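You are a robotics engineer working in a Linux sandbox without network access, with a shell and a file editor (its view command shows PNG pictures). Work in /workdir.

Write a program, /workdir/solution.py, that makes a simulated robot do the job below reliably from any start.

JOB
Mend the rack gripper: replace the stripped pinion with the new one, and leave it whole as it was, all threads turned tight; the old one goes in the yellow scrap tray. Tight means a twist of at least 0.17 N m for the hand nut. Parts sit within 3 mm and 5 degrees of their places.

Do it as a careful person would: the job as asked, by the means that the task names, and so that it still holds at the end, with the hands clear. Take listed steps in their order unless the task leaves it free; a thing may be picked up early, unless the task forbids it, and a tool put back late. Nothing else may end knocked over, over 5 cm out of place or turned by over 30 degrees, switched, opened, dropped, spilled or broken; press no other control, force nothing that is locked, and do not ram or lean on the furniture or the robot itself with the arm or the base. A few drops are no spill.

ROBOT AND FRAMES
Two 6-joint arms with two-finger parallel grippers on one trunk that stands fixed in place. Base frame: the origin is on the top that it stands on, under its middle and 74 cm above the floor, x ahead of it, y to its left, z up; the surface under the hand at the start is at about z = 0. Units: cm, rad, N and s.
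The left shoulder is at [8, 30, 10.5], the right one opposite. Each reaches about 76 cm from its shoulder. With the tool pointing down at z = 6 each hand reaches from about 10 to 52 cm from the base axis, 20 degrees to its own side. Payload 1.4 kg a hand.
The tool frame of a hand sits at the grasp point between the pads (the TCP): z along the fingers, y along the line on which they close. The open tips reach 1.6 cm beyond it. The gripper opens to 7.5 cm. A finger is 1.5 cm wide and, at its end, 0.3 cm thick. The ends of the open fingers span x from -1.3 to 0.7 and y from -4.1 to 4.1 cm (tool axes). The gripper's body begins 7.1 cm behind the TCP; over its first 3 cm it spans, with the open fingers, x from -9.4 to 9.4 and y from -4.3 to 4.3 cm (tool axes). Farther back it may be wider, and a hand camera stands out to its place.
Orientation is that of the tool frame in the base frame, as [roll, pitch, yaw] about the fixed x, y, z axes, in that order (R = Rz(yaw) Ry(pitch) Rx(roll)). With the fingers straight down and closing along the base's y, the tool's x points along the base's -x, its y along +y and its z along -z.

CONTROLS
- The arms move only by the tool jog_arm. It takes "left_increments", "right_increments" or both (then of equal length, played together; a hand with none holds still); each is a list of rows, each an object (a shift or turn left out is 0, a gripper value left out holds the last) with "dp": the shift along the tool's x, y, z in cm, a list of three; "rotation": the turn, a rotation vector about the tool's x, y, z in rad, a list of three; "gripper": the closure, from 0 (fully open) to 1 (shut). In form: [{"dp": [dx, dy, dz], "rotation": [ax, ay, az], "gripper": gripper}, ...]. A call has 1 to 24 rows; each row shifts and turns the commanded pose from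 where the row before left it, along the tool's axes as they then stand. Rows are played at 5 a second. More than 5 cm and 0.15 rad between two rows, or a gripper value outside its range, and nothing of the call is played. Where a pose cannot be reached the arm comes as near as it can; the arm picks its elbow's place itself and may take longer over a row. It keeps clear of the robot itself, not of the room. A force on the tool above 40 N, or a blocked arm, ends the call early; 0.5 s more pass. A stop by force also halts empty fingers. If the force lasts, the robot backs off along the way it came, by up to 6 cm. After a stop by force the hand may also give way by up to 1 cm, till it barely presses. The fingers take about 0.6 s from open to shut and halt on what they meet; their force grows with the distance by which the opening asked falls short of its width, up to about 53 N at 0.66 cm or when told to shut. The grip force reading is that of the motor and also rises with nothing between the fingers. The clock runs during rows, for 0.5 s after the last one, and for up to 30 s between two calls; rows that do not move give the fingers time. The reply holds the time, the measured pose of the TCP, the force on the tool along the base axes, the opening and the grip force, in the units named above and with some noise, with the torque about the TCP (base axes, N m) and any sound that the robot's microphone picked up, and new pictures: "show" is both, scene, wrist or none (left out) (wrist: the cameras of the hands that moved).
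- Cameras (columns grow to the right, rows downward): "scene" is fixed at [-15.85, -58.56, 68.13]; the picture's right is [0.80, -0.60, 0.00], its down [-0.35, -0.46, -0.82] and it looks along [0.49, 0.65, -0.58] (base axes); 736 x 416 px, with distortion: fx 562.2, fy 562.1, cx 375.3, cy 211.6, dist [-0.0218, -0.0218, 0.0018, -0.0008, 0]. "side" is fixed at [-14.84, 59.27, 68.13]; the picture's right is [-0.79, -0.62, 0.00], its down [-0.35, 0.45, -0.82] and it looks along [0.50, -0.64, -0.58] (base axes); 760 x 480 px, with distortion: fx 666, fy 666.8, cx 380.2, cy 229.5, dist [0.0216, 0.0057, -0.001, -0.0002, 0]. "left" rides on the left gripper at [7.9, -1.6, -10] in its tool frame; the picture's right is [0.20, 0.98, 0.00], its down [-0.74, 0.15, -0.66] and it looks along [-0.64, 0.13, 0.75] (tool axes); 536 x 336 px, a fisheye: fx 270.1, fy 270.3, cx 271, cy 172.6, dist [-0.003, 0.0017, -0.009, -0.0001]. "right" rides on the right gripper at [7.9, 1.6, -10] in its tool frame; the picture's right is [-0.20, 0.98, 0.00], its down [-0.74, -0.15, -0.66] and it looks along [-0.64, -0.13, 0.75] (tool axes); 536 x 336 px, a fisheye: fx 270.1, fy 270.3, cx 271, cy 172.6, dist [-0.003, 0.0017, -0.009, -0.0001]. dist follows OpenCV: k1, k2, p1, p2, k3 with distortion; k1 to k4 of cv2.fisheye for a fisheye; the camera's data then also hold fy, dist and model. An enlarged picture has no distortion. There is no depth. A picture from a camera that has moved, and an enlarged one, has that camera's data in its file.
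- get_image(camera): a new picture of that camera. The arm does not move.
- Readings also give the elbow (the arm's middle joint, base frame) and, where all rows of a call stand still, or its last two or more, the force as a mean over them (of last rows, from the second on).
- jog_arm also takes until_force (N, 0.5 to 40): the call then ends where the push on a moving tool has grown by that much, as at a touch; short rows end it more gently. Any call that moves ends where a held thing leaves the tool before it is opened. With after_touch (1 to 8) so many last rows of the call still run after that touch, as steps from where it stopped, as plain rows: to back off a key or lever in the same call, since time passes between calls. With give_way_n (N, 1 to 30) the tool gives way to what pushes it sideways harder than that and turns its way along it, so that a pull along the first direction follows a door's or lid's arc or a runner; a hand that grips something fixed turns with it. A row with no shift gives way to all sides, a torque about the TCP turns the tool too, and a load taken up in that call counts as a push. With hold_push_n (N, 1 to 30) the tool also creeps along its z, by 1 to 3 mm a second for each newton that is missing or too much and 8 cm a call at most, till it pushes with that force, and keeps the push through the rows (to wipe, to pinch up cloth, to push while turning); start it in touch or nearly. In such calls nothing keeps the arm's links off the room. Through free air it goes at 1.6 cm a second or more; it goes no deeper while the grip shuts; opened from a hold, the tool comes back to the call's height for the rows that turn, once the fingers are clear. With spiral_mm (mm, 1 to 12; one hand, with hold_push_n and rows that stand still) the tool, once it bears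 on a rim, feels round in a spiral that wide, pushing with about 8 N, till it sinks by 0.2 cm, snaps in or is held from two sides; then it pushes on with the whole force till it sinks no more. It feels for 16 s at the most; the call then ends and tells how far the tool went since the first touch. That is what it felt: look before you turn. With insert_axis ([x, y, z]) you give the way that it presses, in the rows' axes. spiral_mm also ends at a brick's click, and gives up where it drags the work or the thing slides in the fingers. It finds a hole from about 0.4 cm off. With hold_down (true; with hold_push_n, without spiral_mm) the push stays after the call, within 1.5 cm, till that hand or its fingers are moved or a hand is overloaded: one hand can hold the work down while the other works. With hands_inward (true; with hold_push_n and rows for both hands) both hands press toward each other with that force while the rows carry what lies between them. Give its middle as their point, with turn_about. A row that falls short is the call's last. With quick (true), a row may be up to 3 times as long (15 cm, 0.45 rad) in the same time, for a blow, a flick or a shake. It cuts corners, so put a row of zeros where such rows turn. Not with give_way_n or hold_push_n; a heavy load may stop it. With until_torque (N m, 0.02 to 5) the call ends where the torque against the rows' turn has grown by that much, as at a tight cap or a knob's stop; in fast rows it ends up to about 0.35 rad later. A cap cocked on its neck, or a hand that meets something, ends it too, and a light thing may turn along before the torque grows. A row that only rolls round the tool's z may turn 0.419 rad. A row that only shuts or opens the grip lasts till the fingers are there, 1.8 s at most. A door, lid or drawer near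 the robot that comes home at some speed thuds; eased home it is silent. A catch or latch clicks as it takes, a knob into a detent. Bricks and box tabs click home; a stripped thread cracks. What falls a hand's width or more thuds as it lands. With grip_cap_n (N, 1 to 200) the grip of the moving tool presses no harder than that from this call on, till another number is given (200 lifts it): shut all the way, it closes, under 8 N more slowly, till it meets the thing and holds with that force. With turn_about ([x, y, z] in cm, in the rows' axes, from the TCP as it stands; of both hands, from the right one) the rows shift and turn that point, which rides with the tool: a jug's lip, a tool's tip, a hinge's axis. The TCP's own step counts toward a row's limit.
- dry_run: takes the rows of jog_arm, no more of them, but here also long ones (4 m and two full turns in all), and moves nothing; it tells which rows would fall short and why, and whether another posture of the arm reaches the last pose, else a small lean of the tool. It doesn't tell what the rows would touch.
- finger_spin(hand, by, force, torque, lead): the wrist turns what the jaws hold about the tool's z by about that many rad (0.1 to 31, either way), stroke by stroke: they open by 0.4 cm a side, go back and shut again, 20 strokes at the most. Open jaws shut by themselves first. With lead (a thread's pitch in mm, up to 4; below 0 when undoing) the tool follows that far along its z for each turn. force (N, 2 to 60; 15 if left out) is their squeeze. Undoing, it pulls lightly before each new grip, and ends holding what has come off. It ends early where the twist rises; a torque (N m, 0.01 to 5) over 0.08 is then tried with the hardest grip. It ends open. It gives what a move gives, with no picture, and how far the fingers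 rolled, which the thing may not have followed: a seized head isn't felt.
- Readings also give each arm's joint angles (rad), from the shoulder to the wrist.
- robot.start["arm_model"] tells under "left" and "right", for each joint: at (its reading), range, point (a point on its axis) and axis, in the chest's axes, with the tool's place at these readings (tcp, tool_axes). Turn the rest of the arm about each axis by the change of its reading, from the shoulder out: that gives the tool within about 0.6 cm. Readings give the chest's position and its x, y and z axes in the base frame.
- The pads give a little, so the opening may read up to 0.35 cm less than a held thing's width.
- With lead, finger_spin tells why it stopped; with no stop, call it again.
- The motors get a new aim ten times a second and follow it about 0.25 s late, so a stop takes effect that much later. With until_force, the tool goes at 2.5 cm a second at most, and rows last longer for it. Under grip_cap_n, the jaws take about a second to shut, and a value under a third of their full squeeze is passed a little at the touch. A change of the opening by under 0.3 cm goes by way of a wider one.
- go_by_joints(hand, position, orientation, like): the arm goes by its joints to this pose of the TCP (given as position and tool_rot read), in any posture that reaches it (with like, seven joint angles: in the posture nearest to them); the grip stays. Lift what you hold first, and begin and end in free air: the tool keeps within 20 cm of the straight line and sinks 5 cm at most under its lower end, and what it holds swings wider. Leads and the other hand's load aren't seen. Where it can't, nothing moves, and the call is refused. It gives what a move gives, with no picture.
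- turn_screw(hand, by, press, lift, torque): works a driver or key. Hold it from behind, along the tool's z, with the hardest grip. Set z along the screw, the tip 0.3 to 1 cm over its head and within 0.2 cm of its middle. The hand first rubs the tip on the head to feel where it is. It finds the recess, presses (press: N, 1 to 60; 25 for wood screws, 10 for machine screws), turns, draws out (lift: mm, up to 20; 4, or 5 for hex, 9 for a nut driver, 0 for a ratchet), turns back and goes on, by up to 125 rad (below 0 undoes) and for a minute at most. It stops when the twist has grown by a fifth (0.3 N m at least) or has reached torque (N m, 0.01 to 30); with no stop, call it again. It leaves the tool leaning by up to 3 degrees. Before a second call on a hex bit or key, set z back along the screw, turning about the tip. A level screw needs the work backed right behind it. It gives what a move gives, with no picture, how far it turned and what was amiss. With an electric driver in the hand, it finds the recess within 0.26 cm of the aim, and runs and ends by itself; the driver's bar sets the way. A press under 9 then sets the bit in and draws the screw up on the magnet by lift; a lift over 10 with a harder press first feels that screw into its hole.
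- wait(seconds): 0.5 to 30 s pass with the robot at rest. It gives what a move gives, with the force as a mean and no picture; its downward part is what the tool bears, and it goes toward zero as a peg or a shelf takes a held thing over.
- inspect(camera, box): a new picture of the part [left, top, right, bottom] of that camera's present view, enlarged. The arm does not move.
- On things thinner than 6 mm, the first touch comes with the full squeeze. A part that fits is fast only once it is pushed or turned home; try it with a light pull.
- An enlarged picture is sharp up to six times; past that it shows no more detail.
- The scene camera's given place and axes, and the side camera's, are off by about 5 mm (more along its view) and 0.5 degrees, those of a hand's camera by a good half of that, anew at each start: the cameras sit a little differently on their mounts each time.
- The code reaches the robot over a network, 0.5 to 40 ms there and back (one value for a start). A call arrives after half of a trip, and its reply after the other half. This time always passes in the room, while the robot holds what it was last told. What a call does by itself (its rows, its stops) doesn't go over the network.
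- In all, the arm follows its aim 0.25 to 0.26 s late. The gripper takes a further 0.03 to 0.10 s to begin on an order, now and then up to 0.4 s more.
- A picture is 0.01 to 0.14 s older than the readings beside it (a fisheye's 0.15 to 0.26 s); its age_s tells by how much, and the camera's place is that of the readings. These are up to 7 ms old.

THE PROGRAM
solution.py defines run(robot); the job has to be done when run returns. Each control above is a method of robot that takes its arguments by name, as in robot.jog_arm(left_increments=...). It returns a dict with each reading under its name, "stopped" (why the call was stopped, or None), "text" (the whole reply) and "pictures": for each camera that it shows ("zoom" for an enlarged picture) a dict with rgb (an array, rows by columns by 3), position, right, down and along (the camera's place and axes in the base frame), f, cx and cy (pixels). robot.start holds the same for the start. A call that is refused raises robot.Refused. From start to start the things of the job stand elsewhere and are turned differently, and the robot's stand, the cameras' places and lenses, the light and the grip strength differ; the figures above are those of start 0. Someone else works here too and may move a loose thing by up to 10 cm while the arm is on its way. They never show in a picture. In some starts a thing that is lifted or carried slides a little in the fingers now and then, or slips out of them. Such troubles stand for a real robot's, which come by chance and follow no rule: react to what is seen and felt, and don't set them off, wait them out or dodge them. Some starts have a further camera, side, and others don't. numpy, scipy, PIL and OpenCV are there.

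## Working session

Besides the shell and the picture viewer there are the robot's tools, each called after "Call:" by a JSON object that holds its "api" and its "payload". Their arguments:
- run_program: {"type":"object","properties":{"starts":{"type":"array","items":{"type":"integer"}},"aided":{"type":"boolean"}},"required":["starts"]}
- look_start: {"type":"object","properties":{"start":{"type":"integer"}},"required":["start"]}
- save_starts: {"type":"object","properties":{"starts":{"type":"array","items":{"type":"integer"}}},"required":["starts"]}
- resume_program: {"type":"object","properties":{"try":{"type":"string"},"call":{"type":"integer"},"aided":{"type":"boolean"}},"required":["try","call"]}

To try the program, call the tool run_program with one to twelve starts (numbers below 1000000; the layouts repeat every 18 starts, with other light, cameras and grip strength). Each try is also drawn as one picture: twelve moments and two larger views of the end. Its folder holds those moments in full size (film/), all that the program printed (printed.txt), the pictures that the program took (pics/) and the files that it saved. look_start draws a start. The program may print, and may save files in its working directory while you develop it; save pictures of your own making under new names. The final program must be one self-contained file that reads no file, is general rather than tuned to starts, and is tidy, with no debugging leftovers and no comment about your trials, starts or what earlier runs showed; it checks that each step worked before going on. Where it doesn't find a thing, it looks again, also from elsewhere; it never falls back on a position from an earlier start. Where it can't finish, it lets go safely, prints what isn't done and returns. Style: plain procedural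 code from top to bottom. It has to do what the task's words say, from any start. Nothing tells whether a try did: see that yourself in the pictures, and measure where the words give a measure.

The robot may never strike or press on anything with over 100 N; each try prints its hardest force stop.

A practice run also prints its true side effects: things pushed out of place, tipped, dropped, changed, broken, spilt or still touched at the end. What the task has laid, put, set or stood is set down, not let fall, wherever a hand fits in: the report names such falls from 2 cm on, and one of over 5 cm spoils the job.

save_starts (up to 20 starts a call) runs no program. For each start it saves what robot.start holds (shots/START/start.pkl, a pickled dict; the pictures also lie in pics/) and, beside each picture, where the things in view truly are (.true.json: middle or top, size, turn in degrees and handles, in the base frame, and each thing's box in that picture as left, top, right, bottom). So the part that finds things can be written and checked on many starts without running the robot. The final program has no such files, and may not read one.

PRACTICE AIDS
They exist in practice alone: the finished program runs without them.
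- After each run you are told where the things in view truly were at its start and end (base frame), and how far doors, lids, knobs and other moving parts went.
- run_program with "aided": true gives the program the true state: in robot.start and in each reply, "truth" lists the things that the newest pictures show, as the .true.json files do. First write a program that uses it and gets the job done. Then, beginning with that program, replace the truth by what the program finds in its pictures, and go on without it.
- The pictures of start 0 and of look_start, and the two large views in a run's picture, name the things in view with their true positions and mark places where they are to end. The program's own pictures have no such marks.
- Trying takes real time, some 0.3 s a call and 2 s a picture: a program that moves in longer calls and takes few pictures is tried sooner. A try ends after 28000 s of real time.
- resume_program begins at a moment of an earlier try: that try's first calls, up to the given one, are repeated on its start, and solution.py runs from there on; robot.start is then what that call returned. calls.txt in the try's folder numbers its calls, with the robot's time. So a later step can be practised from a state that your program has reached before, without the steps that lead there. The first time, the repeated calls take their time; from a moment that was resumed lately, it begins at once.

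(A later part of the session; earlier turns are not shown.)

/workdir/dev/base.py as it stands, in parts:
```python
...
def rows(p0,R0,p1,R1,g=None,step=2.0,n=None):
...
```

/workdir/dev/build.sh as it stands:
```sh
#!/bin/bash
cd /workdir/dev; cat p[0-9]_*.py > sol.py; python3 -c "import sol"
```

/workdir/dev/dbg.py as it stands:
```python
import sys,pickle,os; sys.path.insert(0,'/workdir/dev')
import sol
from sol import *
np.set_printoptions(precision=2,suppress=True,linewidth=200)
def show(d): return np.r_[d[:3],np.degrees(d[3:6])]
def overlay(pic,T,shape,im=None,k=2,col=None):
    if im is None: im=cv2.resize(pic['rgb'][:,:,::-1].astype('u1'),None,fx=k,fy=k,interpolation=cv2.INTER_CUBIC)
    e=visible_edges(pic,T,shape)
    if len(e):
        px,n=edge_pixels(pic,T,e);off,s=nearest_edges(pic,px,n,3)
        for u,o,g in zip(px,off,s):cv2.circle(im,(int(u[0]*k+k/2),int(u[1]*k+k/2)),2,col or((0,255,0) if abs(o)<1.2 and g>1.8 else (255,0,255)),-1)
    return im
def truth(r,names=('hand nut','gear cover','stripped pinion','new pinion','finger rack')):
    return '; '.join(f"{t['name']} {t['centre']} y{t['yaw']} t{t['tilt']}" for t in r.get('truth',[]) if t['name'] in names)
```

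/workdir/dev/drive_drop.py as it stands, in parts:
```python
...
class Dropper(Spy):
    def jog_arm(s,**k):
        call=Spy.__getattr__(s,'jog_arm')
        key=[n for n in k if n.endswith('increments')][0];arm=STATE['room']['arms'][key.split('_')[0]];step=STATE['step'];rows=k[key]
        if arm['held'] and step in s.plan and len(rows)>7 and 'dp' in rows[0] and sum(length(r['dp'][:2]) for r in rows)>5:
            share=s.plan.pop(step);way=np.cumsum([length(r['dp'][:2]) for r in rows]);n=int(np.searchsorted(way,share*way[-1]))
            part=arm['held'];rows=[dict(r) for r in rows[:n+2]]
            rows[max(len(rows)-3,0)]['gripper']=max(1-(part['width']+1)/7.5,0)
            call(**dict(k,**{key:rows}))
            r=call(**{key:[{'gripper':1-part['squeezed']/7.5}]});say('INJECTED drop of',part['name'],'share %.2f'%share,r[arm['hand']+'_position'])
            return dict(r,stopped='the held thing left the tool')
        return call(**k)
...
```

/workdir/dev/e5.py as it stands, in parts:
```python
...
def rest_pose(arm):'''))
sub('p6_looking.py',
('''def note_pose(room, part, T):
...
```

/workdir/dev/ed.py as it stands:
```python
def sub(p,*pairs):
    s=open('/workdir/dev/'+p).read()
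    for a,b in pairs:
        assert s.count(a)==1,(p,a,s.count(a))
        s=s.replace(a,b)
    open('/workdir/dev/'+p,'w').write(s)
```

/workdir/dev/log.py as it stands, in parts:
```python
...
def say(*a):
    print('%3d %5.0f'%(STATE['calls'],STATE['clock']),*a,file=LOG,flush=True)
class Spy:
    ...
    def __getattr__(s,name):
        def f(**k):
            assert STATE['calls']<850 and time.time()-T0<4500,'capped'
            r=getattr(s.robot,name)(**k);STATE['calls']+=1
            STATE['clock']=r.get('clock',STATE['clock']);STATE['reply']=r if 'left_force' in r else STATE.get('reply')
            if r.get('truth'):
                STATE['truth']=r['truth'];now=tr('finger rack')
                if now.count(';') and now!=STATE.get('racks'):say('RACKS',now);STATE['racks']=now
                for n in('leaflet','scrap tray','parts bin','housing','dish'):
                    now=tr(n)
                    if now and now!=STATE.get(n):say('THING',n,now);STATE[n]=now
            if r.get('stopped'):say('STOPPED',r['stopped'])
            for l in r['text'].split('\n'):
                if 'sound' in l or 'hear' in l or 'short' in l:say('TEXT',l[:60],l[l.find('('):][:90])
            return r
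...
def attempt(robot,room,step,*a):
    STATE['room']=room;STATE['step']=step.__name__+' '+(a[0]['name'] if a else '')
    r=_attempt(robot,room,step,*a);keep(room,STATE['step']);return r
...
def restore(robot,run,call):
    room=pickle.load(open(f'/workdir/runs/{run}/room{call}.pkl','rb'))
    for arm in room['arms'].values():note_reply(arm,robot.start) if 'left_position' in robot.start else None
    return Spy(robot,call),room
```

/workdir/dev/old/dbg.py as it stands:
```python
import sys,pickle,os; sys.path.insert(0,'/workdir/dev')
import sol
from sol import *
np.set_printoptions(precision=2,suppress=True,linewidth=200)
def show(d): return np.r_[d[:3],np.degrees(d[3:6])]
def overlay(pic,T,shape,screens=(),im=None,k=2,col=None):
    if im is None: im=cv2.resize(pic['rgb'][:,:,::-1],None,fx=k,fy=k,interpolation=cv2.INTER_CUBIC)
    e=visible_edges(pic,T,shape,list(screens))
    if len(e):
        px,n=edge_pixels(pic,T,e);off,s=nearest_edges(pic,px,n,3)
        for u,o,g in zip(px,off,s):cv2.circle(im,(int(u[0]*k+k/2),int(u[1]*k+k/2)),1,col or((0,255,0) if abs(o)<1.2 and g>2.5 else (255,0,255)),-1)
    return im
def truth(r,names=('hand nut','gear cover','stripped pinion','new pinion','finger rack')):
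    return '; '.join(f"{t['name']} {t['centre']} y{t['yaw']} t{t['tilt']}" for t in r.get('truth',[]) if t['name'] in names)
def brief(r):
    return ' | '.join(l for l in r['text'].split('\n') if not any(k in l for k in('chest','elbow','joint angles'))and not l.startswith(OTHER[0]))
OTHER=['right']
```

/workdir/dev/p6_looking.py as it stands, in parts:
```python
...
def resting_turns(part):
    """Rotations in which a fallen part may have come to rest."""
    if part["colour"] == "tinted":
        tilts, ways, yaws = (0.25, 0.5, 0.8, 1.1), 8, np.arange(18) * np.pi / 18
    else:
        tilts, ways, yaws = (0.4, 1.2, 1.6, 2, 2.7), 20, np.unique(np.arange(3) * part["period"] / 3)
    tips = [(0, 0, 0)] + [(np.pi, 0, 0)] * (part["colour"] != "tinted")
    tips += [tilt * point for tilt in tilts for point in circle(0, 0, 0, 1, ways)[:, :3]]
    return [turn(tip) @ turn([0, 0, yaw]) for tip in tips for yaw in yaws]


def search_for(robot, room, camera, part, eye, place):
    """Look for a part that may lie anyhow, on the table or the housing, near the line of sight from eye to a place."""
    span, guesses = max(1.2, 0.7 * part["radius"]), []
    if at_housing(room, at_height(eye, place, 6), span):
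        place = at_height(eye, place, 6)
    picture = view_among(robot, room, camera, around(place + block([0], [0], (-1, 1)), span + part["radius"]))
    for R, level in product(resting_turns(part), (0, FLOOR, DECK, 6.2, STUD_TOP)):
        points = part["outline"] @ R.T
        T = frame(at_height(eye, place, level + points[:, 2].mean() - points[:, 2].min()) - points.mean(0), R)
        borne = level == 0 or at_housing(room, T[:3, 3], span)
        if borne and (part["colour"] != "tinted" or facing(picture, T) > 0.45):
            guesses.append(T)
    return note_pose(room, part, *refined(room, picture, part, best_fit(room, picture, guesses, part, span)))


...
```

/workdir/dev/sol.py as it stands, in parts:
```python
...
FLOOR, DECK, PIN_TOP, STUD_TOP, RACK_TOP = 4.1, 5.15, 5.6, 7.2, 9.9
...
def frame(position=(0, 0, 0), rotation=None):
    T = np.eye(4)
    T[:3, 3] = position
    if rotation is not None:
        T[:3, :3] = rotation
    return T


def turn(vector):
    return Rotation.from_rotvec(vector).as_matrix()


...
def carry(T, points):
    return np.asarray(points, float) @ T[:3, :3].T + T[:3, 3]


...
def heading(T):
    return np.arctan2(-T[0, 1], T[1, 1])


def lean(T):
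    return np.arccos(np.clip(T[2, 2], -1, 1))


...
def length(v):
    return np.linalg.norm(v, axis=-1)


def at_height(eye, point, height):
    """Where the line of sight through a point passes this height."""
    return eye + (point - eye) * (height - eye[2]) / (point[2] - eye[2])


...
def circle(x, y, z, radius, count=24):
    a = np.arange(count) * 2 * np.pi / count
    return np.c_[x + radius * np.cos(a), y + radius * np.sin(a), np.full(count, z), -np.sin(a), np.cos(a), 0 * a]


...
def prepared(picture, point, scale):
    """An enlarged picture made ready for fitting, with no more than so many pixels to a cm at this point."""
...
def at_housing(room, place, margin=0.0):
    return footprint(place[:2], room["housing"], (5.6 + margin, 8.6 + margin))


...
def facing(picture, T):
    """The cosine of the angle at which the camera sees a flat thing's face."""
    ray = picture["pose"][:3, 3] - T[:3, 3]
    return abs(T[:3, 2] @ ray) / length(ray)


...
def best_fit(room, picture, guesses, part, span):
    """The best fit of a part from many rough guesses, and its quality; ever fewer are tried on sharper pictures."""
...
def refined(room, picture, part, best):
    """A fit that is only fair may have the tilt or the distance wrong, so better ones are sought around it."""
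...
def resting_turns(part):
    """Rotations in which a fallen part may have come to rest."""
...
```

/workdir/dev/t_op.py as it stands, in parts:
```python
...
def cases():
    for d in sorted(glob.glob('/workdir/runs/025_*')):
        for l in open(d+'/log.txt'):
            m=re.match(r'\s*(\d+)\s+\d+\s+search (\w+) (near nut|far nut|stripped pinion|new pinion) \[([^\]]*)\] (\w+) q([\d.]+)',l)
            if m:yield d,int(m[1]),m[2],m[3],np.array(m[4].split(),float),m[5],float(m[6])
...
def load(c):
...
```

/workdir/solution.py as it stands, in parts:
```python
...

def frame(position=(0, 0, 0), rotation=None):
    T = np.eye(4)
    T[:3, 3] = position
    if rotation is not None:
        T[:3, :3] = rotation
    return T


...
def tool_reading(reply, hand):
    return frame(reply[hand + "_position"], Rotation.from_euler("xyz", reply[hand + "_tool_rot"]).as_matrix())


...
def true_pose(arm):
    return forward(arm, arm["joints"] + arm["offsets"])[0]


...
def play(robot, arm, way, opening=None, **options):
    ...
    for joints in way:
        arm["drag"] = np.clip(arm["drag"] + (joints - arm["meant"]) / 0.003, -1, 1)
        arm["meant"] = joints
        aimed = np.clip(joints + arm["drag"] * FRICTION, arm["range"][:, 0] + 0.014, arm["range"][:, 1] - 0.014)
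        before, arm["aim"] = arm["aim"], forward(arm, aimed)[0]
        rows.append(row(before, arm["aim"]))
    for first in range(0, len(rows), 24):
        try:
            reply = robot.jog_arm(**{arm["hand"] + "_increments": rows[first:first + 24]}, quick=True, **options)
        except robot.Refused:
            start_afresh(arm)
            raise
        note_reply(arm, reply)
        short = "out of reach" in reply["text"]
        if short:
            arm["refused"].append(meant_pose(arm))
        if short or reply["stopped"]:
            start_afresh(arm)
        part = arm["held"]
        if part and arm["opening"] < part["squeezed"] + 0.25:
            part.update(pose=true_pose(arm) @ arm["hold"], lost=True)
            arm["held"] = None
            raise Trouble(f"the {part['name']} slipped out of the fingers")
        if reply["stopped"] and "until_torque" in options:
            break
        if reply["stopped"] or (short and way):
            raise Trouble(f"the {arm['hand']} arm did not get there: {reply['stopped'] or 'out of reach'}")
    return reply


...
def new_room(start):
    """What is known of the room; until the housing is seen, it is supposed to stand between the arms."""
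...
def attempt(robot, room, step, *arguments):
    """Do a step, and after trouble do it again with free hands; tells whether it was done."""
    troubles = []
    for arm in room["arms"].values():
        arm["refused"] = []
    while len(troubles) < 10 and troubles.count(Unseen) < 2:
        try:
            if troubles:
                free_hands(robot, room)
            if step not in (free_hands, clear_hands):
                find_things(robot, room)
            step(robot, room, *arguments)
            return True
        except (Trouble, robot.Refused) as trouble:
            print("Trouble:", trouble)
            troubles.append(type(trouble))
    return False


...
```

View /tmp/m.png

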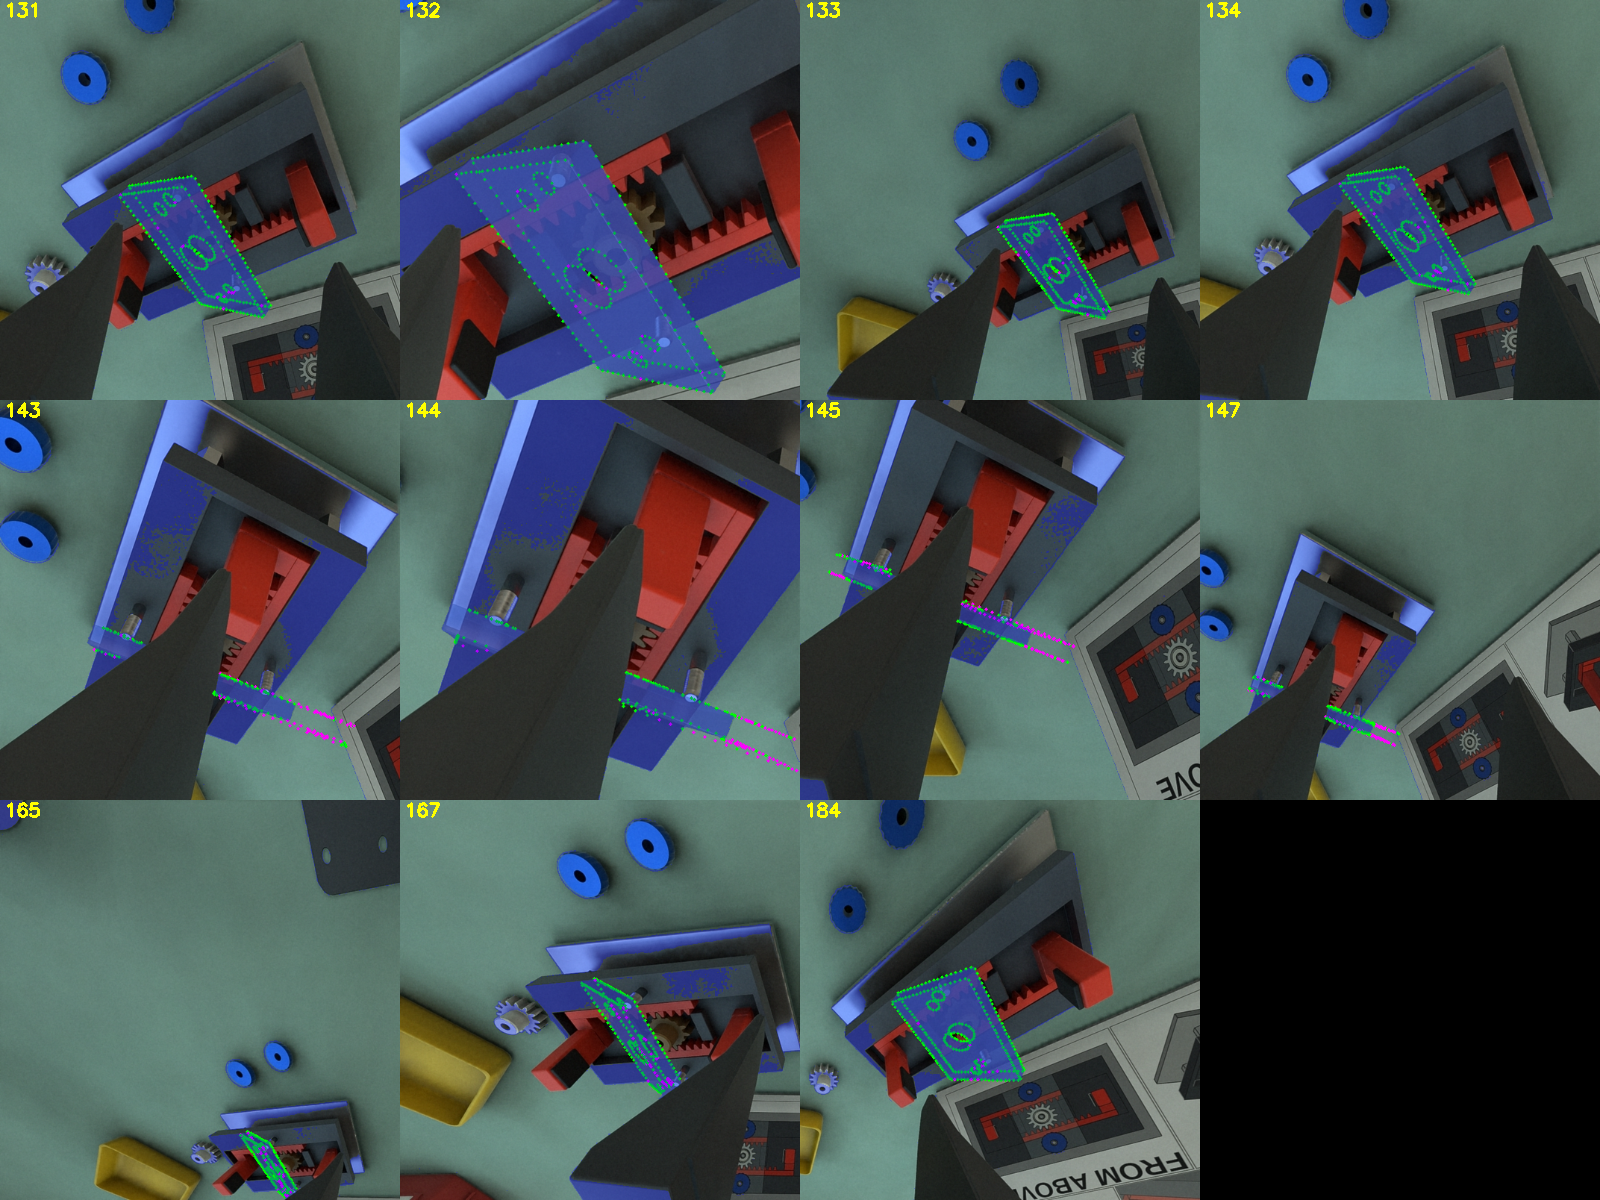

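```bash
cd /workdir && for d in runs/0*; do if grep -q -E "slipped|left the tool" $d/printed.txt 2>/dev/null; then inj=$(grep -c INJECTED $d/log.txt 2>/dev/null); if [ "${inj:-0}" = "0" ]; then echo "$d [$(wc -l < $d/solution.py) lines]: $(sed 's/Trouble: //; s/out of the fingers//; s/the commanded pose is now the measured one//' $d/printed.txt | tr '\n' '|' | cut -c1-260)"; fi; fi; done; ls runs | sed 's/_start.*//' | uniq -c | tr '\n' ' '
```

```text
runs/015_start13 [13 lines]: near nut 54 108.0 real 170|far nut 93 205.3 real 340|error 103 224.0 real 366|Traceback (most recent call last):|  File "solution.py", line 7, in run|    for p in(near,far,cover):sol.take_off(robot,room,p);keep(room,p['name'])|                             ~~~~
runs/018_start7 [5 lines]: the cover slipped |the cover is nowhere to be seen|the cover is nowhere to be seen|the cover is nowhere to be seen|the cover is nowhere to be seen|the cover is nowhere to be seen|Not done: take off the cover, scrap the stripped pinion, fit the new pinion, fit 
runs/020_start18 [8 lines]: the cover slipped |row 2 steps farther than a row can; nothing moved|row 1 steps farther than a row can; nothing moved|row 1 steps farther than a row can; nothing moved|row 1 steps farther than a row can; nothing moved|row 1 steps farther than a row can; nothi
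runs/020_start21 [8 lines]: no side camera|the cover slipped |the fingers met something on their way down to the stripped pinion|neither hand can get at the stripped pinion|neither hand can get at the stripped pinion|neither hand can get at the stripped pinion|neither hand can get at the
runs/021_start23 [8 lines]: no side camera|the cover slipped |the fingers have no proper hold of the near nut|Done.|
runs/022_start37 [1708 lines]: the cover slipped |Done.|
runs/026_start105 [1811 lines]: the cover slipped |the cover slipped |the cover cannot be picked up|the cover cannot be picked up|the cover cannot be picked up|Done.|
runs/027_start111 [15 lines]: the left arm did not get there: out of reach|the hand does not settle over the new pinion|the hand does not settle over the new pinion|the left arm did not get there: out of reach|the hand does not settle over the new pinion|the left arm did not get there: out
runs/037_start118 [1856 lines]: the left arm did not get there: stopped in row 1 (left hand): the held thing left the tool; |the near nut slipped |Done.|
runs/037_start119 [1856 lines]: the near nut slipped |the cover slipped |the cover is nowhere to be seen|the cover slipped |Done.|
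      1 002       1 003       1 004       1 005       2 006       1 007       1 008       1 009       1 010       1 011       1 012       1 013       1 014       1 015       1 016       4 017      12 018      12 019      12 020      12 021       2 022      10 023      12 024      12 025      12 026       1 027       1 028       1 029       3 030       4 031       4 032       1 033       4 034       4 035       4 036      12 037       1 038       1 039 
```

```bash
cd /workdir && for d in 018_start7 020_start18 020_start21 021_start23; do echo == $d; grep -B4 -m1 '!!!!! the cover slipped' runs/$d/log.txt | cut -c1-330; grep -A12 -m1 '!!!!! the cover slipped' runs/$d/log.txt | grep -m1 -o 'cover.*true.*' | cut -c1-200; done; python3 -c "
import cv2,numpy as np
ims=[cv2.resize(cv2.imread('runs/%s/film.png'%d),None,fx=.62,fy=.62,interpolation=cv2.INTER_AREA) for d in ('026_start105',)]
print(ims[0].shape);cv2.imwrite('/tmp/m.png',np.vstack(ims))"; awk '$4!="inspect"' runs/026_start105/calls.txt | wc -l; tail -1 runs/026_start105/calls.txt;  tail -1 runs/022_start37/calls.txt
```

```text
== 018_start7
== 020_start18
206   383     glide left [15.97 -4.76  2.02] y0.6 t180.0 err [ 0.06 -0.09  0.26  0.06 -0.14  0.06] F[-1.0, 0.4, 1.6] Mz0.02 o6.27 g0.2
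208   385     glide left [15.97 -4.76  2.82] y0.6 t180.0 err [-0.01  0.15 -0.26  0.73  0.13 -0.06] F[-0.5, 0.7, -1.6] Mz-0.02 o5.49 g52.4
209   388 STOPPED stopped in row 12 (left hand): the held thing left the tool; the commanded pose is now the measured one
209   388 TEXT heard: thud
209   388 !!!!! the cover slipped out of the fingers | nuts [19.9, 3.8, 0.7] y-74 t0; [19.2, 9.0, 0.7] y-127 t0 | cover [20.0, -2.3, 1.0] y-90 t7 | old [40.3, -22.0, 1.6] y-90 t0 | new [29.0, 5.0, 5.3] y-141 t0
cover True q0.90 [19.96 -2.99  0.19] y-0.0 t7.3 true [20.0, -2.3, 1.0] y-90 t7
== 020_start21
117   260     arrive left [22.84  0.02  9.15] y0.2 t180.0 err [-0.05  0.12 -0.18  0.02  0.35  0.01]
118   260   bearings q0.81 [-0.    0.   -0.05  0.09  0.05  0.03] err [-0.05  0.12 -0.18  0.02  0.36  0.01]
119   262     glide left [22.84  0.02  6.9 ] y0.2 t180.0 err [ 0.07 -0.06  0.26 -0.37  0.04  0.03] F[-0.3, 0.4, 0.2] Mz0.01 o6.21 g0.1
121   266 STOPPED stopped in row 8 (left hand): the held thing left the tool; the commanded pose is now the measured one
121   266 !!!!! the cover slipped out of the fingers | nuts [14.8, -3.1, 0.7] y-56 t0; [14.8, 5.4, 0.7] y-104 t0 | cover [24.0, 0.0, 5.6] y-90 t0 | old [24.0, 0.1, 5.3] y-90 t0 | new [0.7, 19.0, 1.2] y170 t0
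cover [22.68  0.15  4.5 ] True q0.93 [37.56 -7.44 -2.71] y84.7 t53.1 False true [24.0, 0.0, 5.6] y-90 t0 8s
== 021_start23
113   251     arrive right [23.44 -4.31  9.15] y2.1 t180.0 err [0.01 0.01 0.05 0.21 0.14 0.38]
114   251   bearings q0.60 [-0.06 -0.04  0.02  0.37 -0.37  0.49] err [0.01 0.01 0.05 0.2  0.13 0.39]
115   255     glide right [23.44 -4.31  6.9 ] y2.1 t180.0 err [ 0.08  0.04 -0.02  0.08 -0.39 -0.05] F[-0.1, 0.1, 0.6] Mz0.01 o6.29 g0.1
117   258 STOPPED stopped in row 8 (right hand): the held thing left the tool; the commanded pose is now the measured one
117   258 !!!!! the cover slipped out of the fingers | nuts [13.3, -6.8, 0.7] y31 t0; [14.3, -1.6, 0.7] y78 t0 | cover [24.1, -5.0, 5.6] y-89 t0 | old [24.0, -5.0, 5.3] y-90 t0 | new [14.3, 14.0, 1.2] y67 t0
cover True q0.76 [23.44 -4.31  5.15] y2.1 t0.0 true [24.1, -5.0, 5.6] y-89 t0
(620, 794, 3)
383
533 892.4 s jog_arm
329 666.8 s jog_arm
```

View /workdir/runs/026_start105/film.png

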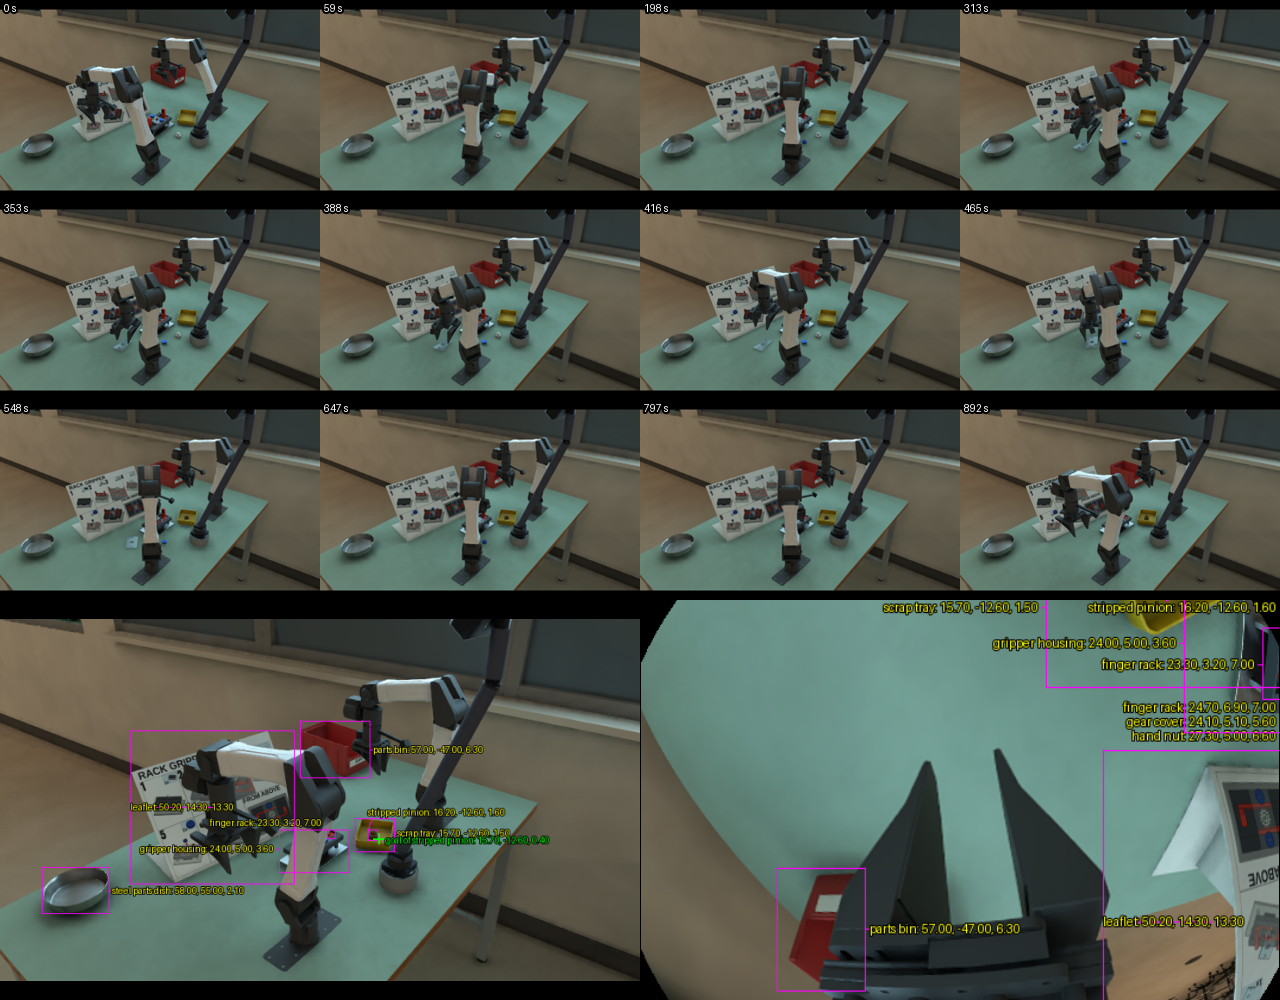

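```bash
cd /workdir/dev && nproc && cat > t_tilt2.py <<'EOF'
from dbg import *
import glob,time,multiprocessing as mp
d='/workdir/runs/039_start119/'
room=pickle.load(open('/workdir/runs/038_start119/room112.pkl','rb'));part=room['parts'][2];part['lost']=True;part['seated']=False
T0=pickle.load(open(d+'f184.pkl','rb'))[2][0]
def turns(mode):
    yaws=np.arange(18)*np.pi/18
    if mode==0:return resting_turns(part)
    tips=[(0,0,0)]+[t*p for k,t in enumerate(np.arange(1,9)*.15) for p in circle(0,0,0,1,4 if k%2==0 else 8)[:,:3]]
    return [turn([0,0,y])@turn(t) for t in tips for y in yaws]
def one(a):
    n,place,mode,least=a;t0=time.time()
    p,g,r,tru=pickle.load(open(d+'f%03d.pkl'%n,'rb'));p=prepared(p,T0[:3,3],75);eye=p['pose'][:3,3];place=np.array(place)
    span,guesses=max(1.2,.7*part['radius']),[]
    if at_housing(room,at_height(eye,place,6),span):place=at_height(eye,place,6)
    for R,level in product(turns(mode),(0,FLOOR,DECK,6.2,STUD_TOP)):
        points=part['outline']@R.T
        T=frame(at_height(eye,place,level+points[:,2].mean()-points[:,2].min())-points.mean(0),R)
        if (level==0 or at_housing(room,T[:3,3],span)) and facing(p,T)>least:guesses.append(T)
    T,q=refined(room,p,part,best_fit(room,p,guesses,part,span))
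    return '%d mode %d least %.2f n %d q %.2f miss %.1f tilt %.0f %.0fs'%(n,mode,least,len(guesses),q,length(carry(T,[0,0,.4])-carry(T0,[0,0,.4])),np.degrees(lean(T)),time.time()-t0)
cs=[(n,pl,m,l) for n,pl in((133,[29.2,6.4,1]),(134,[35.6,6.4,1]),(184,[36,8.4,1])) for m,l in((0,.3),(1,.45),(1,.3))]
with mp.Pool(2) as P:print('\n'.join(P.map(one,cs,1)))
EOF
OMP_NUM_THREADS=1 python3 t_tilt2.py
```

```text
2
133 mode 0 least 0.30 n 2642 q 0.69 miss 0.0 tilt 39 8s
133 mode 1 least 0.45 n 3420 q 0.69 miss 0.0 tilt 39 13s
133 mode 1 least 0.30 n 3764 q 0.70 miss 0.0 tilt 39 9s
134 mode 0 least 0.30 n 2430 q 0.73 miss 0.0 tilt 39 9s
134 mode 1 least 0.45 n 3150 q 0.74 miss 0.0 tilt 39 9s
134 mode 1 least 0.30 n 3570 q 0.74 miss 0.0 tilt 39 11s
184 mode 0 least 0.30 n 2430 q 0.76 miss 0.0 tilt 39 7s
184 mode 1 least 0.45 n 3119 q 0.76 miss 0.0 tilt 39 8s
184 mode 1 least 0.30 n 3538 q 0.76 miss 0.0 tilt 39 8s
```

```bash
cd /workdir && for s in 118 119; do echo == $s; awk '$1>18 && $1<112 {printf "%s:%s%s ", $1, $2, ($4=="jog_arm"?"":substr($4,1,3))}' runs/037_start$s/calls.txt; echo; done; grep -n -E "stroke|glide|=====" runs/038_start119/log.txt | sed -n 1,75p | awk '{print $2,$3,$4,$5}' | tr '\n' ';'
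```

```text
== 118
19:31.1 20:31.1ins 21:33.9 22:33.9ins 23:36.0get 24:36.0get 25:36.0get 26:37.8 27:42.0 28:42.0ins 29:43.8 30:47.3 31:50.8 32:55.4 33:58.9 34:63.2 35:66.8 36:71.1 37:74.6 38:79.0 39:82.5 40:86.8 41:90.3 42:94.7 43:98.2 44:102.7 45:106.7 46:111.0 47:114.6 48:115.7 49:120.1 50:123.9 51:125.0 52:126.1 53:127.2 54:133.0 55:135.5 56:135.5ins 57:137.1 58:137.8 59:140.6 60:141.5 61:141.5get 62:141.5get 63:141.7ins 64:141.8get 65:141.8get 66:143.2 67:147.3 68:147.3ins 69:151.5 70:151.5ins 71:153.7 72:153.7ins 73:155.5 74:156.4 75:157.6 76:160.8 77:160.8ins 78:162.3 79:163.4 80:164.5 81:165.7 82:166.8 83:167.9 84:169.0 85:169.9 86:171.2 87:171.3ins 88:171.4get 89:171.4get 90:176.3 91:176.3ins 92:179.8 93:179.8ins 94:182.1 95:182.1ins 96:183.9 97:187.2 98:190.7 99:195.1 100:198.6 101:202.9 102:206.5 103:210.8 104:214.3 105:218.7 106:222.2 107:226.6 108:230.1 109:234.4 110:238.0 111:242.3 
== 119
19:29.8 20:29.8ins 21:32.5 22:32.5ins 23:34.6get 24:34.7get 25:34.7get 26:36.4 27:40.4 28:40.4ins 29:42.8 30:42.8ins 31:44.6 32:47.9 33:51.5 34:56.0 35:59.6 36:63.9 37:67.5 38:71.8 39:75.4 40:79.8 41:83.8 42:88.2 43:91.7 44:96.0 45:99.6 46:103.9 47:107.5 48:111.8 49:115.4 50:116.5 51:120.8 52:124.4 53:125.5 54:126.6 55:127.8 56:133.3 57:134.7 58:134.7ins 59:137.0 60:137.7 61:139.4 62:139.4get 63:139.5get 64:139.7ins 65:139.8get 66:139.9get 67:141.4 68:145.1 69:145.2ins 70:149.2 71:149.2ins 72:151.0 73:152.0 74:153.1 75:154.3 76:154.3ins 77:155.8 78:156.9 79:158.0 80:159.2 81:160.3 82:161.4 83:162.6 84:163.5 85:164.8 86:164.8ins 87:165.0get 88:165.0get 89:170.0 90:170.0ins 91:173.7 92:173.7ins 93:175.4 94:178.8 95:182.3 96:186.7 97:190.8 98:195.1 99:198.7 100:203.0 101:206.6 102:210.9 103:214.5 104:218.9 105:222.5 106:226.8 107:230.4 108:234.5 109:238.1 110:242.4 111:246.0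 
9 5 glide left;11 8 glide right;23 33 ===== survey;31 46 glide left;32 49 stroke err;33 53 stroke err;34 57 stroke err;35 61 stroke err;36 65 stroke err;37 69 stroke err;38 73 stroke err;39 77 stroke err;40 81 stroke err;41 84 stroke err;42 89 stroke err;43 92 stroke err;44 96 stroke err;45 100 stroke err;46 104 stroke err;47 108 stroke err;48 112 stroke err;49 116 stroke err;50 117 glide left;51 121 stroke err;52 125 stroke err;53 126 glide left;54 127 glide left;55 128 glide left;58 135 glide left;59 136 glide left;60 137 glide left;61 138 glide left;62 139 glide left;63 140 glide left;64 141 glide left;65 142 glide left;67 145 glide left;68 145 ===== take_off;75 155 glide left;76 159 stroke err;77 162 stroke err;78 167 stroke err;79 170 stroke err;80 174 stroke err;81 178 stroke err;82 182 stroke err;83 186 stroke err;84 190 stroke err;85 193 stroke err;86 198 stroke err;87 201 stroke err;88 206 stroke err;89 209 stroke err;90 214 stroke err;91 217 stroke err;92 222 stroke err;93 225 stroke err;94 226 glide left;95 231 stroke err;96 234 stroke err;97 235 glide left;98 236 glide left;99 238 glide left;244 glide left [19.6;246 glide left [19.6;247 glide left [19.6;248 glide left [19.6;249 glide left [19.6;250 glide left [19.6;251 glide left [19.6;252 glide left [19.6;255 glide left [19.6;255 ===== take_off far;269 glide left [30.12;273 glide left [30.12;
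```

```bash
cd /workdir && for s in 118 119; do ls runs/037_start$s/pics | grep png | awk -F_ '$1>26 && $1<125' | tr '\n' ' '; echo; sed -n 50,64p runs/037_start$s/calls.txt | tr '\n' ';'; echo; done; sed -n '/^ 53 /,/^ 68 /p' runs/038_start119/log.txt | cut -c1-190
```

```text
027_left.png 028_scene.png 029_side.png 033_zoom.png 073_zoom.png 078_scene.png 079_side.png 080_zoom.png 081_scene.png 082_side.png 085_zoom.png 088_zoom.png 090_zoom.png 096_zoom.png 107_zoom.png 108_scene.png 109_side.png 111_zoom.png 113_zoom.png 116_zoom.png 
50 123.9 s jog_arm;51 125.0 s jog_arm;52 126.1 s jog_arm;53 127.2 s jog_arm;54 133.0 s jog_arm;55 135.5 s jog_arm;56 135.5 s inspect;57 137.1 s jog_arm;58 137.8 s jog_arm;59 140.6 s jog_arm;60 141.5 s jog_arm;61 141.5 s get_image;62 141.5 s get_image;63 141.7 s inspect;64 141.8 s get_image;
027_left.png 028_scene.png 029_side.png 033_zoom.png 035_zoom.png 075_zoom.png 079_scene.png 080_side.png 081_zoom.png 082_scene.png 083_side.png 086_zoom.png 089_zoom.png 094_zoom.png 105_zoom.png 106_scene.png 107_side.png 109_zoom.png 112_zoom.png 
50 116.5 s jog_arm;51 120.8 s jog_arm;52 124.4 s jog_arm;53 125.5 s jog_arm;54 126.6 s jog_arm;55 127.8 s jog_arm;56 133.3 s jog_arm;57 134.7 s jog_arm;58 134.7 s inspect;59 137.0 s jog_arm;60 137.7 s jog_arm;61 139.4 s jog_arm;62 139.4 s get_image;63 139.5 s get_image;64 139.7 s inspect;
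 53   126     glide left [26.82  9.49  8.95] y75.8 t180.0 err [-0.21 -0.05 -0.31  0.01  0.52 -0.05] F[0.4, -0.1, -1.7] Mz-0.04 o2.33 g52.7
 54   127     glide left [26.82  9.49  9.5 ] y75.8 t180.0 err [-0.28 -0.   -0.4   0.14  0.55 -0.04] F[-0.1, -0.1, -0.8] Mz0.0 o2.33 g52.4
 55   128     glide left [26.82  9.49 10.  ] y75.8 t180.0 err [-0.24 -0.01 -0.32  0.17  0.66 -0.03] F[0.5, 0.5, -1.3] Mz-0.02 o2.33 g52.1
 56   133     travel left [20.4  6.8  4.4] y-78.8 t179.7 err [-0.15  0.08 -0.16  0.35  0.13 -0.14]
 57   133   hold True q0.82 [-0.07  0.04 -0.23 -1.11  0.57 -0.  ] [20.3   6.83  2.67] y-154.5 t1.4 true [19.3, 7.4, 3.3] y-21 t1; [32.3, 10.0, 6.6] y-90 t0
 58   135     glide left [20.4  6.8  3.8] y-78.8 t179.7 err [ 0.01 -0.08  0.01 -0.16 -0.03 -0.38] F[-0.1, 0.2, 0.4] Mz0.03 o2.33 g52.7
 59   136     glide left [20.4  6.8  3.3] y-78.8 t179.7 err [-0.02 -0.06  0.05 -0.16 -0.03 -0.38] F[0.4, 0.1, 0.3] Mz0.01 o2.33 g52.1
 60   137     glide left [20.4  6.8  2.8] y-78.8 t179.7 err [-0.01 -0.11  0.09 -0.16 -0.03 -0.38] F[-0.2, -0.1, 0.4] Mz-0.01 o2.33 g52.6
 61   138     glide left [20.4  6.8  2.3] y-78.8 t179.7 err [ 0.01 -0.07 -0.02 -0.06  0.09 -0.43] F[-0.4, -0.1, 1.3] Mz0.0 o2.33 g52.5
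 62   139     glide left [20.4  6.8  1.8] y-78.8 t179.7 err [-0.01 -0.08  0.   -0.16 -0.03 -0.38] F[-0.1, -0.8, 1.6] Mz0.0 o2.33 g52.3
 63   140     glide left [20.4  6.8  1.3] y-78.8 t179.7 err [-0.03 -0.08  0.3  -0.16 -0.03 -0.44] F[1.2, -0.6, 4.3] Mz0.02 o2.33 g52.4
 64   141     glide left [20.4  6.8  0.8] y-78.8 t179.7 err [-0.03 -0.09  0.78 -0.16 -0.03 -0.44] F[-0.1, -1.7, 9.8] Mz0.05 o2.33 g51.9
 65   142     glide left [20.4   6.8   1.53] y-78.8 t179.7 err [-0.03 -0.02  0.1  -0.05  0.04 -0.38] F[-0.7, -0.1, 0.2] Mz-0.02 o2.33 g52.4
 67   145     glide left [20.4   6.8   3.79] y-78.8 t179.7 err [-0.04  0.07 -0.14  0.21  0.2  -0.37] F[-1.1, 0.9, -1.6] Mz0.03 o3.53 g0.2
 68   145   sight left near nut True q0.89 c1.00 [20.46  6.7  -0.  ] y-154.7 t0.0 true [19.4, 7.3, 0.7] y-22 t0; [32.3, 10.0, 6.6] y-90 t0
```

```bash
cd /workdir && python3 -c "
import cv2,numpy as np
n=['037_start118/pics/073_zoom','037_start118/pics/080_zoom','037_start118/pics/096_zoom','037_start119/pics/075_zoom','037_start119/pics/081_zoom','037_start119/pics/094_zoom']
ims=[]
for k in n:
    im=cv2.imread('runs/'+k+'.png');s=min(400/im.shape[1],400/im.shape[0]);im=cv2.resize(im,None,fx=s,fy=s,interpolation=cv2.INTER_AREA)
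    c=np.zeros((400,400,3),'u1');c[:im.shape[0],:im.shape[1]]=im;cv2.putText(c,k[9:12]+' '+k[-8:],(4,16),0,.6,(0,255,255),2);ims.append(c)
cv2.imwrite('/tmp/m.png',np.vstack([np.hstack(ims[i:i+3]) for i in range(0,6,3)]))
"
```

```text
(no output)
```

View /tmp/m.png

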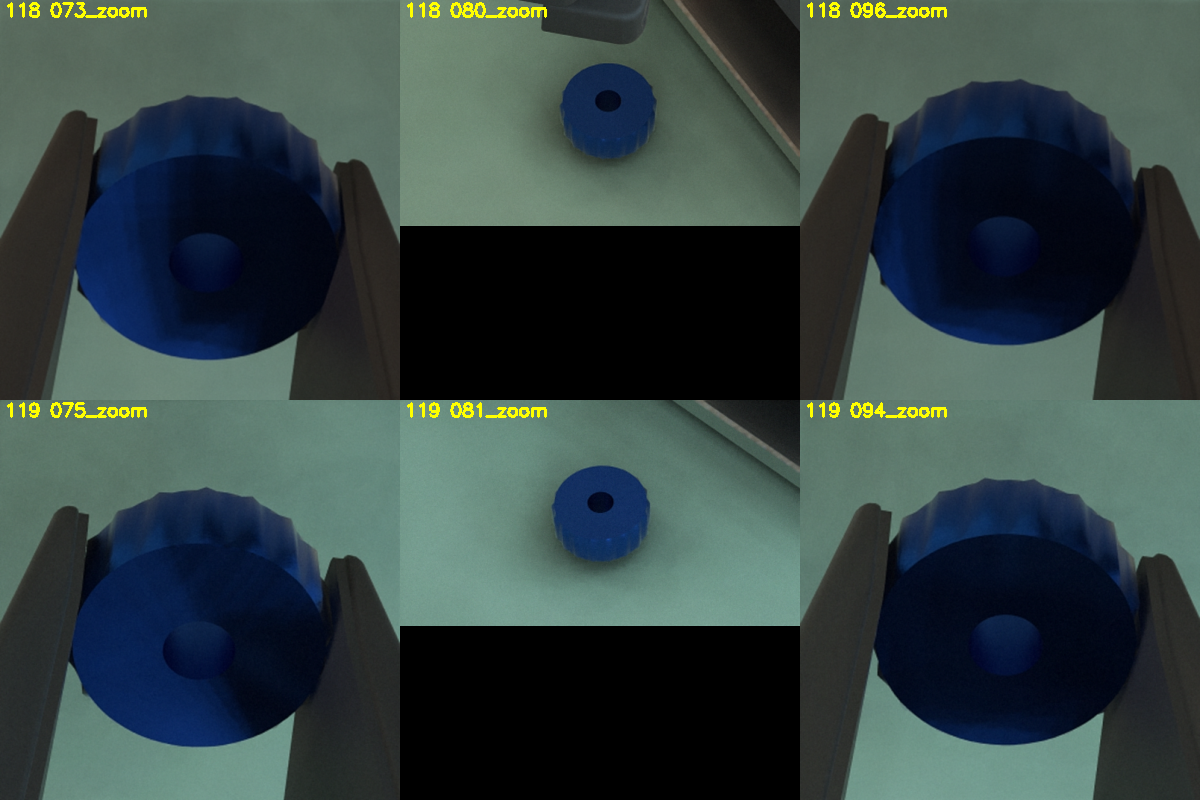

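```bash
cd /workdir/dev && export OMP_NUM_THREADS=1 && timeout 280 python3 t_srch.py 2 | cut -c1-1500; python3 - <<'EOF'
from ed import sub
sub('p6_looking.py',
('tilts, ways, yaws = (0.25, 0.5, 0.8, 1.1), 8, np.arange(18) * np.pi / 18','tilts, ways, yaws = np.arange(1, 8) * 0.17, 8, np.arange(18) * np.pi / 18'),
('return [turn(tip) @ turn([0, 0, yaw]) for tip in tips for yaw in yaws]','return [turn([0, 0, yaw]) @ turn(tip) for tip in tips for yaw in yaws]'),
('facing(picture, T) > 0.45):','facing(picture, T) > 0.3):'))
EOF
cd /workdir && bash dev/build.sh && cd dev && timeout 280 python3 t_srch.py 2 | cut -c1-1500
```

```text
0/130 0.59+, 0/137 0.44-, 17/130 0.77+, 17/135 0.65+, 17/400 0.78+, 17/408 0.63+, 3/135 0.41-, 3/140 0.21-, 5/229 0.68+, 7/131 0.62+, 7/155 0.64+, 7/323 0.61+, 7/336 0.60+, 7/460 0.67+, 7/467 0.46+
hits 12 false 0 of 15 9s each
0/130 0.59+, 0/137 0.44-, 17/130 0.45F, 17/135 0.65+, 17/400 0.78+, 17/408 0.63+, 3/135 0.41-, 3/140 0.17-, 5/229 0.68+, 7/131 0.62+, 7/155 0.64+, 7/323 0.61+, 7/336 0.60+, 7/460 0.67+, 7/467 0.46+
hits 11 false 1 of 15 10s each
```

```bash
cd /workdir/dev && export OMP_NUM_THREADS=1 && cat > t_one.py <<'EOF'
from t_srch import *
cs=[c for c in cases('023_*','search') if (c[0][9:],c[1]) in [('17',130),('0',137),('3',135),('3',140)]]
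BF=sol.best_fit;ims=[]
def bf(room,picture,guesses,part,span):
    r=BF(room,picture,guesses,part,span);T=r[0];print('   n',len(guesses),'q %.2f'%r[1],T[:3,3],'y %.0f t %.0f'%(np.degrees(heading(T)),np.degrees(lean(T))),'facing %.2f'%facing(picture,T))
    last[:]=[picture,T,part['shape']];return r
last=[];sol.best_fit=bf
for c in cs:
    print(c[0],c[1],c[6],c[7]);print(one(c));ims.append(cv2.resize(overlay(*last,k=1),(450,450)))
cv2.imwrite('/tmp/m.png',np.hstack(ims))
EOF
python3 t_one.py
```

```text
023_start0 137 [29.   5.5  7.2] 39
   n 3770 q 0.28 [26.75  7.3   8.72] y 2 t 75 facing 0.90
   n 375 q 0.44 [28.34  4.93  6.96] y -0 t 56 facing 0.99
   n 375 q 0.44 [28.34  4.94  6.97] y -0 t 56 facing 0.99
0/137 0.44-
023_start17 130 [24.2 12.6  6.6] 23
   n 4423 q 0.45 [21.57 14.08  5.24] y 91 t 13 facing 0.98
   n 375 q 0.45 [21.57 14.08  5.24] y 91 t 13 facing 0.98
   n 375 q 0.45 [21.57 14.08  5.24] y 91 t 13 facing 0.98
17/130 0.45F
023_start3 135 [32.9 -3.5  0.9] 8
   n 4073 q 0.41 [32.42 -4.59  1.47] y 98 t 3 facing 0.74
   n 375 q 0.39 [32.86 -4.12  0.67] y 100 t 14 facing 0.73
   n 375 q 0.39 [32.86 -4.12  0.67] y 100 t 14 facing 0.73
3/135 0.41-
023_start3 140 [32.9 -3.5  0.9] 8
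   n 3674 q 0.17 [32.08 -7.26  1.05] y 88 t 52 facing 0.40
3/140 0.17-
```

View /tmp/m.png

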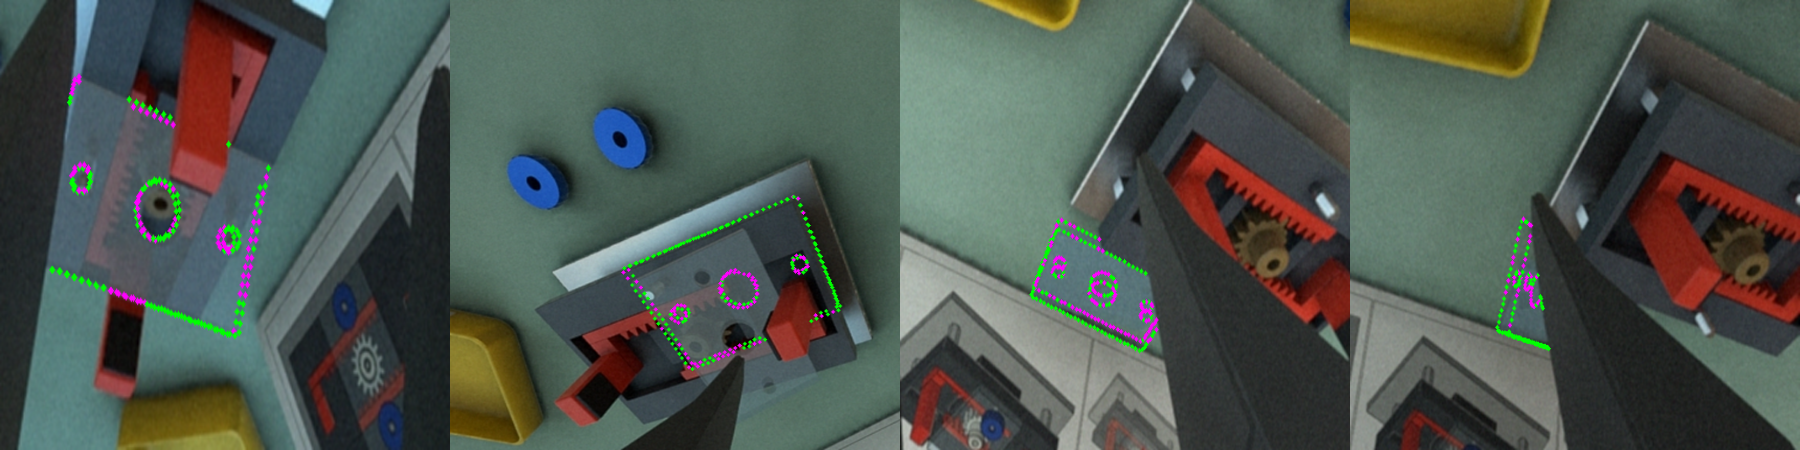

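```bash
cd /workdir && sed -i "s/assert STATE\['calls'\]<850 and time.time()-T0<4500,'capped'/assert STATE['calls']<STATE.get('most',850) and time.time()-T0<STATE.get('longest',4500),'capped'/" dev/log.py && cat > dev/drive_cov.py <<'EOF'
import sys; sys.path.insert(0,'/workdir/dev')
from log import *
STATE.update(most=3000,longest=1900)
class Dropper(Spy):
    want=None
    def jog_arm(s,**k):
        call=Spy.__getattr__(s,'jog_arm')
        key=[n for n in k if n.endswith('increments')][0];arm=STATE['room']['arms'][key.split('_')[0]];rows=k[key];part=arm['held']
        if part and s.want is not None and len(rows)>7 and 'dp' in rows[0]:
            T=tool_reading(STATE['reply'],arm['hand']);shift=true_pose(arm)[:3,3]-T[:3,3];H=STATE['room']['housing'];away=[]
            for r in rows:
                T=T@frame(r['dp'],turn(r['rotation']));away.append(length((T[:3,3]+shift-H[:3,3])[:2]))
            hit=np.flatnonzero(np.array(away)>s.want if s.out else np.array(away)<s.want)
            if len(hit):
                n=hit[0];s.want=None;rows=[dict(r) for r in rows[:n+1]]+[{}]
                rows[max(len(rows)-3,0)]['gripper']=0.12
                call(**dict(k,**{key:rows}))
                r=call(**{key:[{'gripper':1-part['squeezed']/7.5}]});say('INJECTED drop of',part['name'],'at %.1f'%away[n],r[arm['hand']+'_position'])
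                return dict(r,stopped='the held thing left the tool')
        return call(**k)
def run(robot):
    spy=Dropper(robot);rng=np.random.default_rng(int(robot.start['pictures']['scene']['rgb'].sum()))
    try:
        room=sol.new_room(robot.start);near,far,cover,old,new=room['parts']
        for step in((sol.survey,),(sol.take_off,near),(sol.take_off,far)):assert sol.attempt(spy,room,*step)
        while True:
            spy.want,spy.out=rng.uniform(.5,5),True
            assert sol.attempt(spy,room,sol.take_off,cover),'failed'
            spy.want,spy.out=rng.uniform(1,6),False
            assert sol.attempt(spy,room,sol.fit_in,cover),'failed'
    except Exception as e:print(repr(e))
EOF
cp dev/drive_cov.py solution.py
```

```text
(no output)
```

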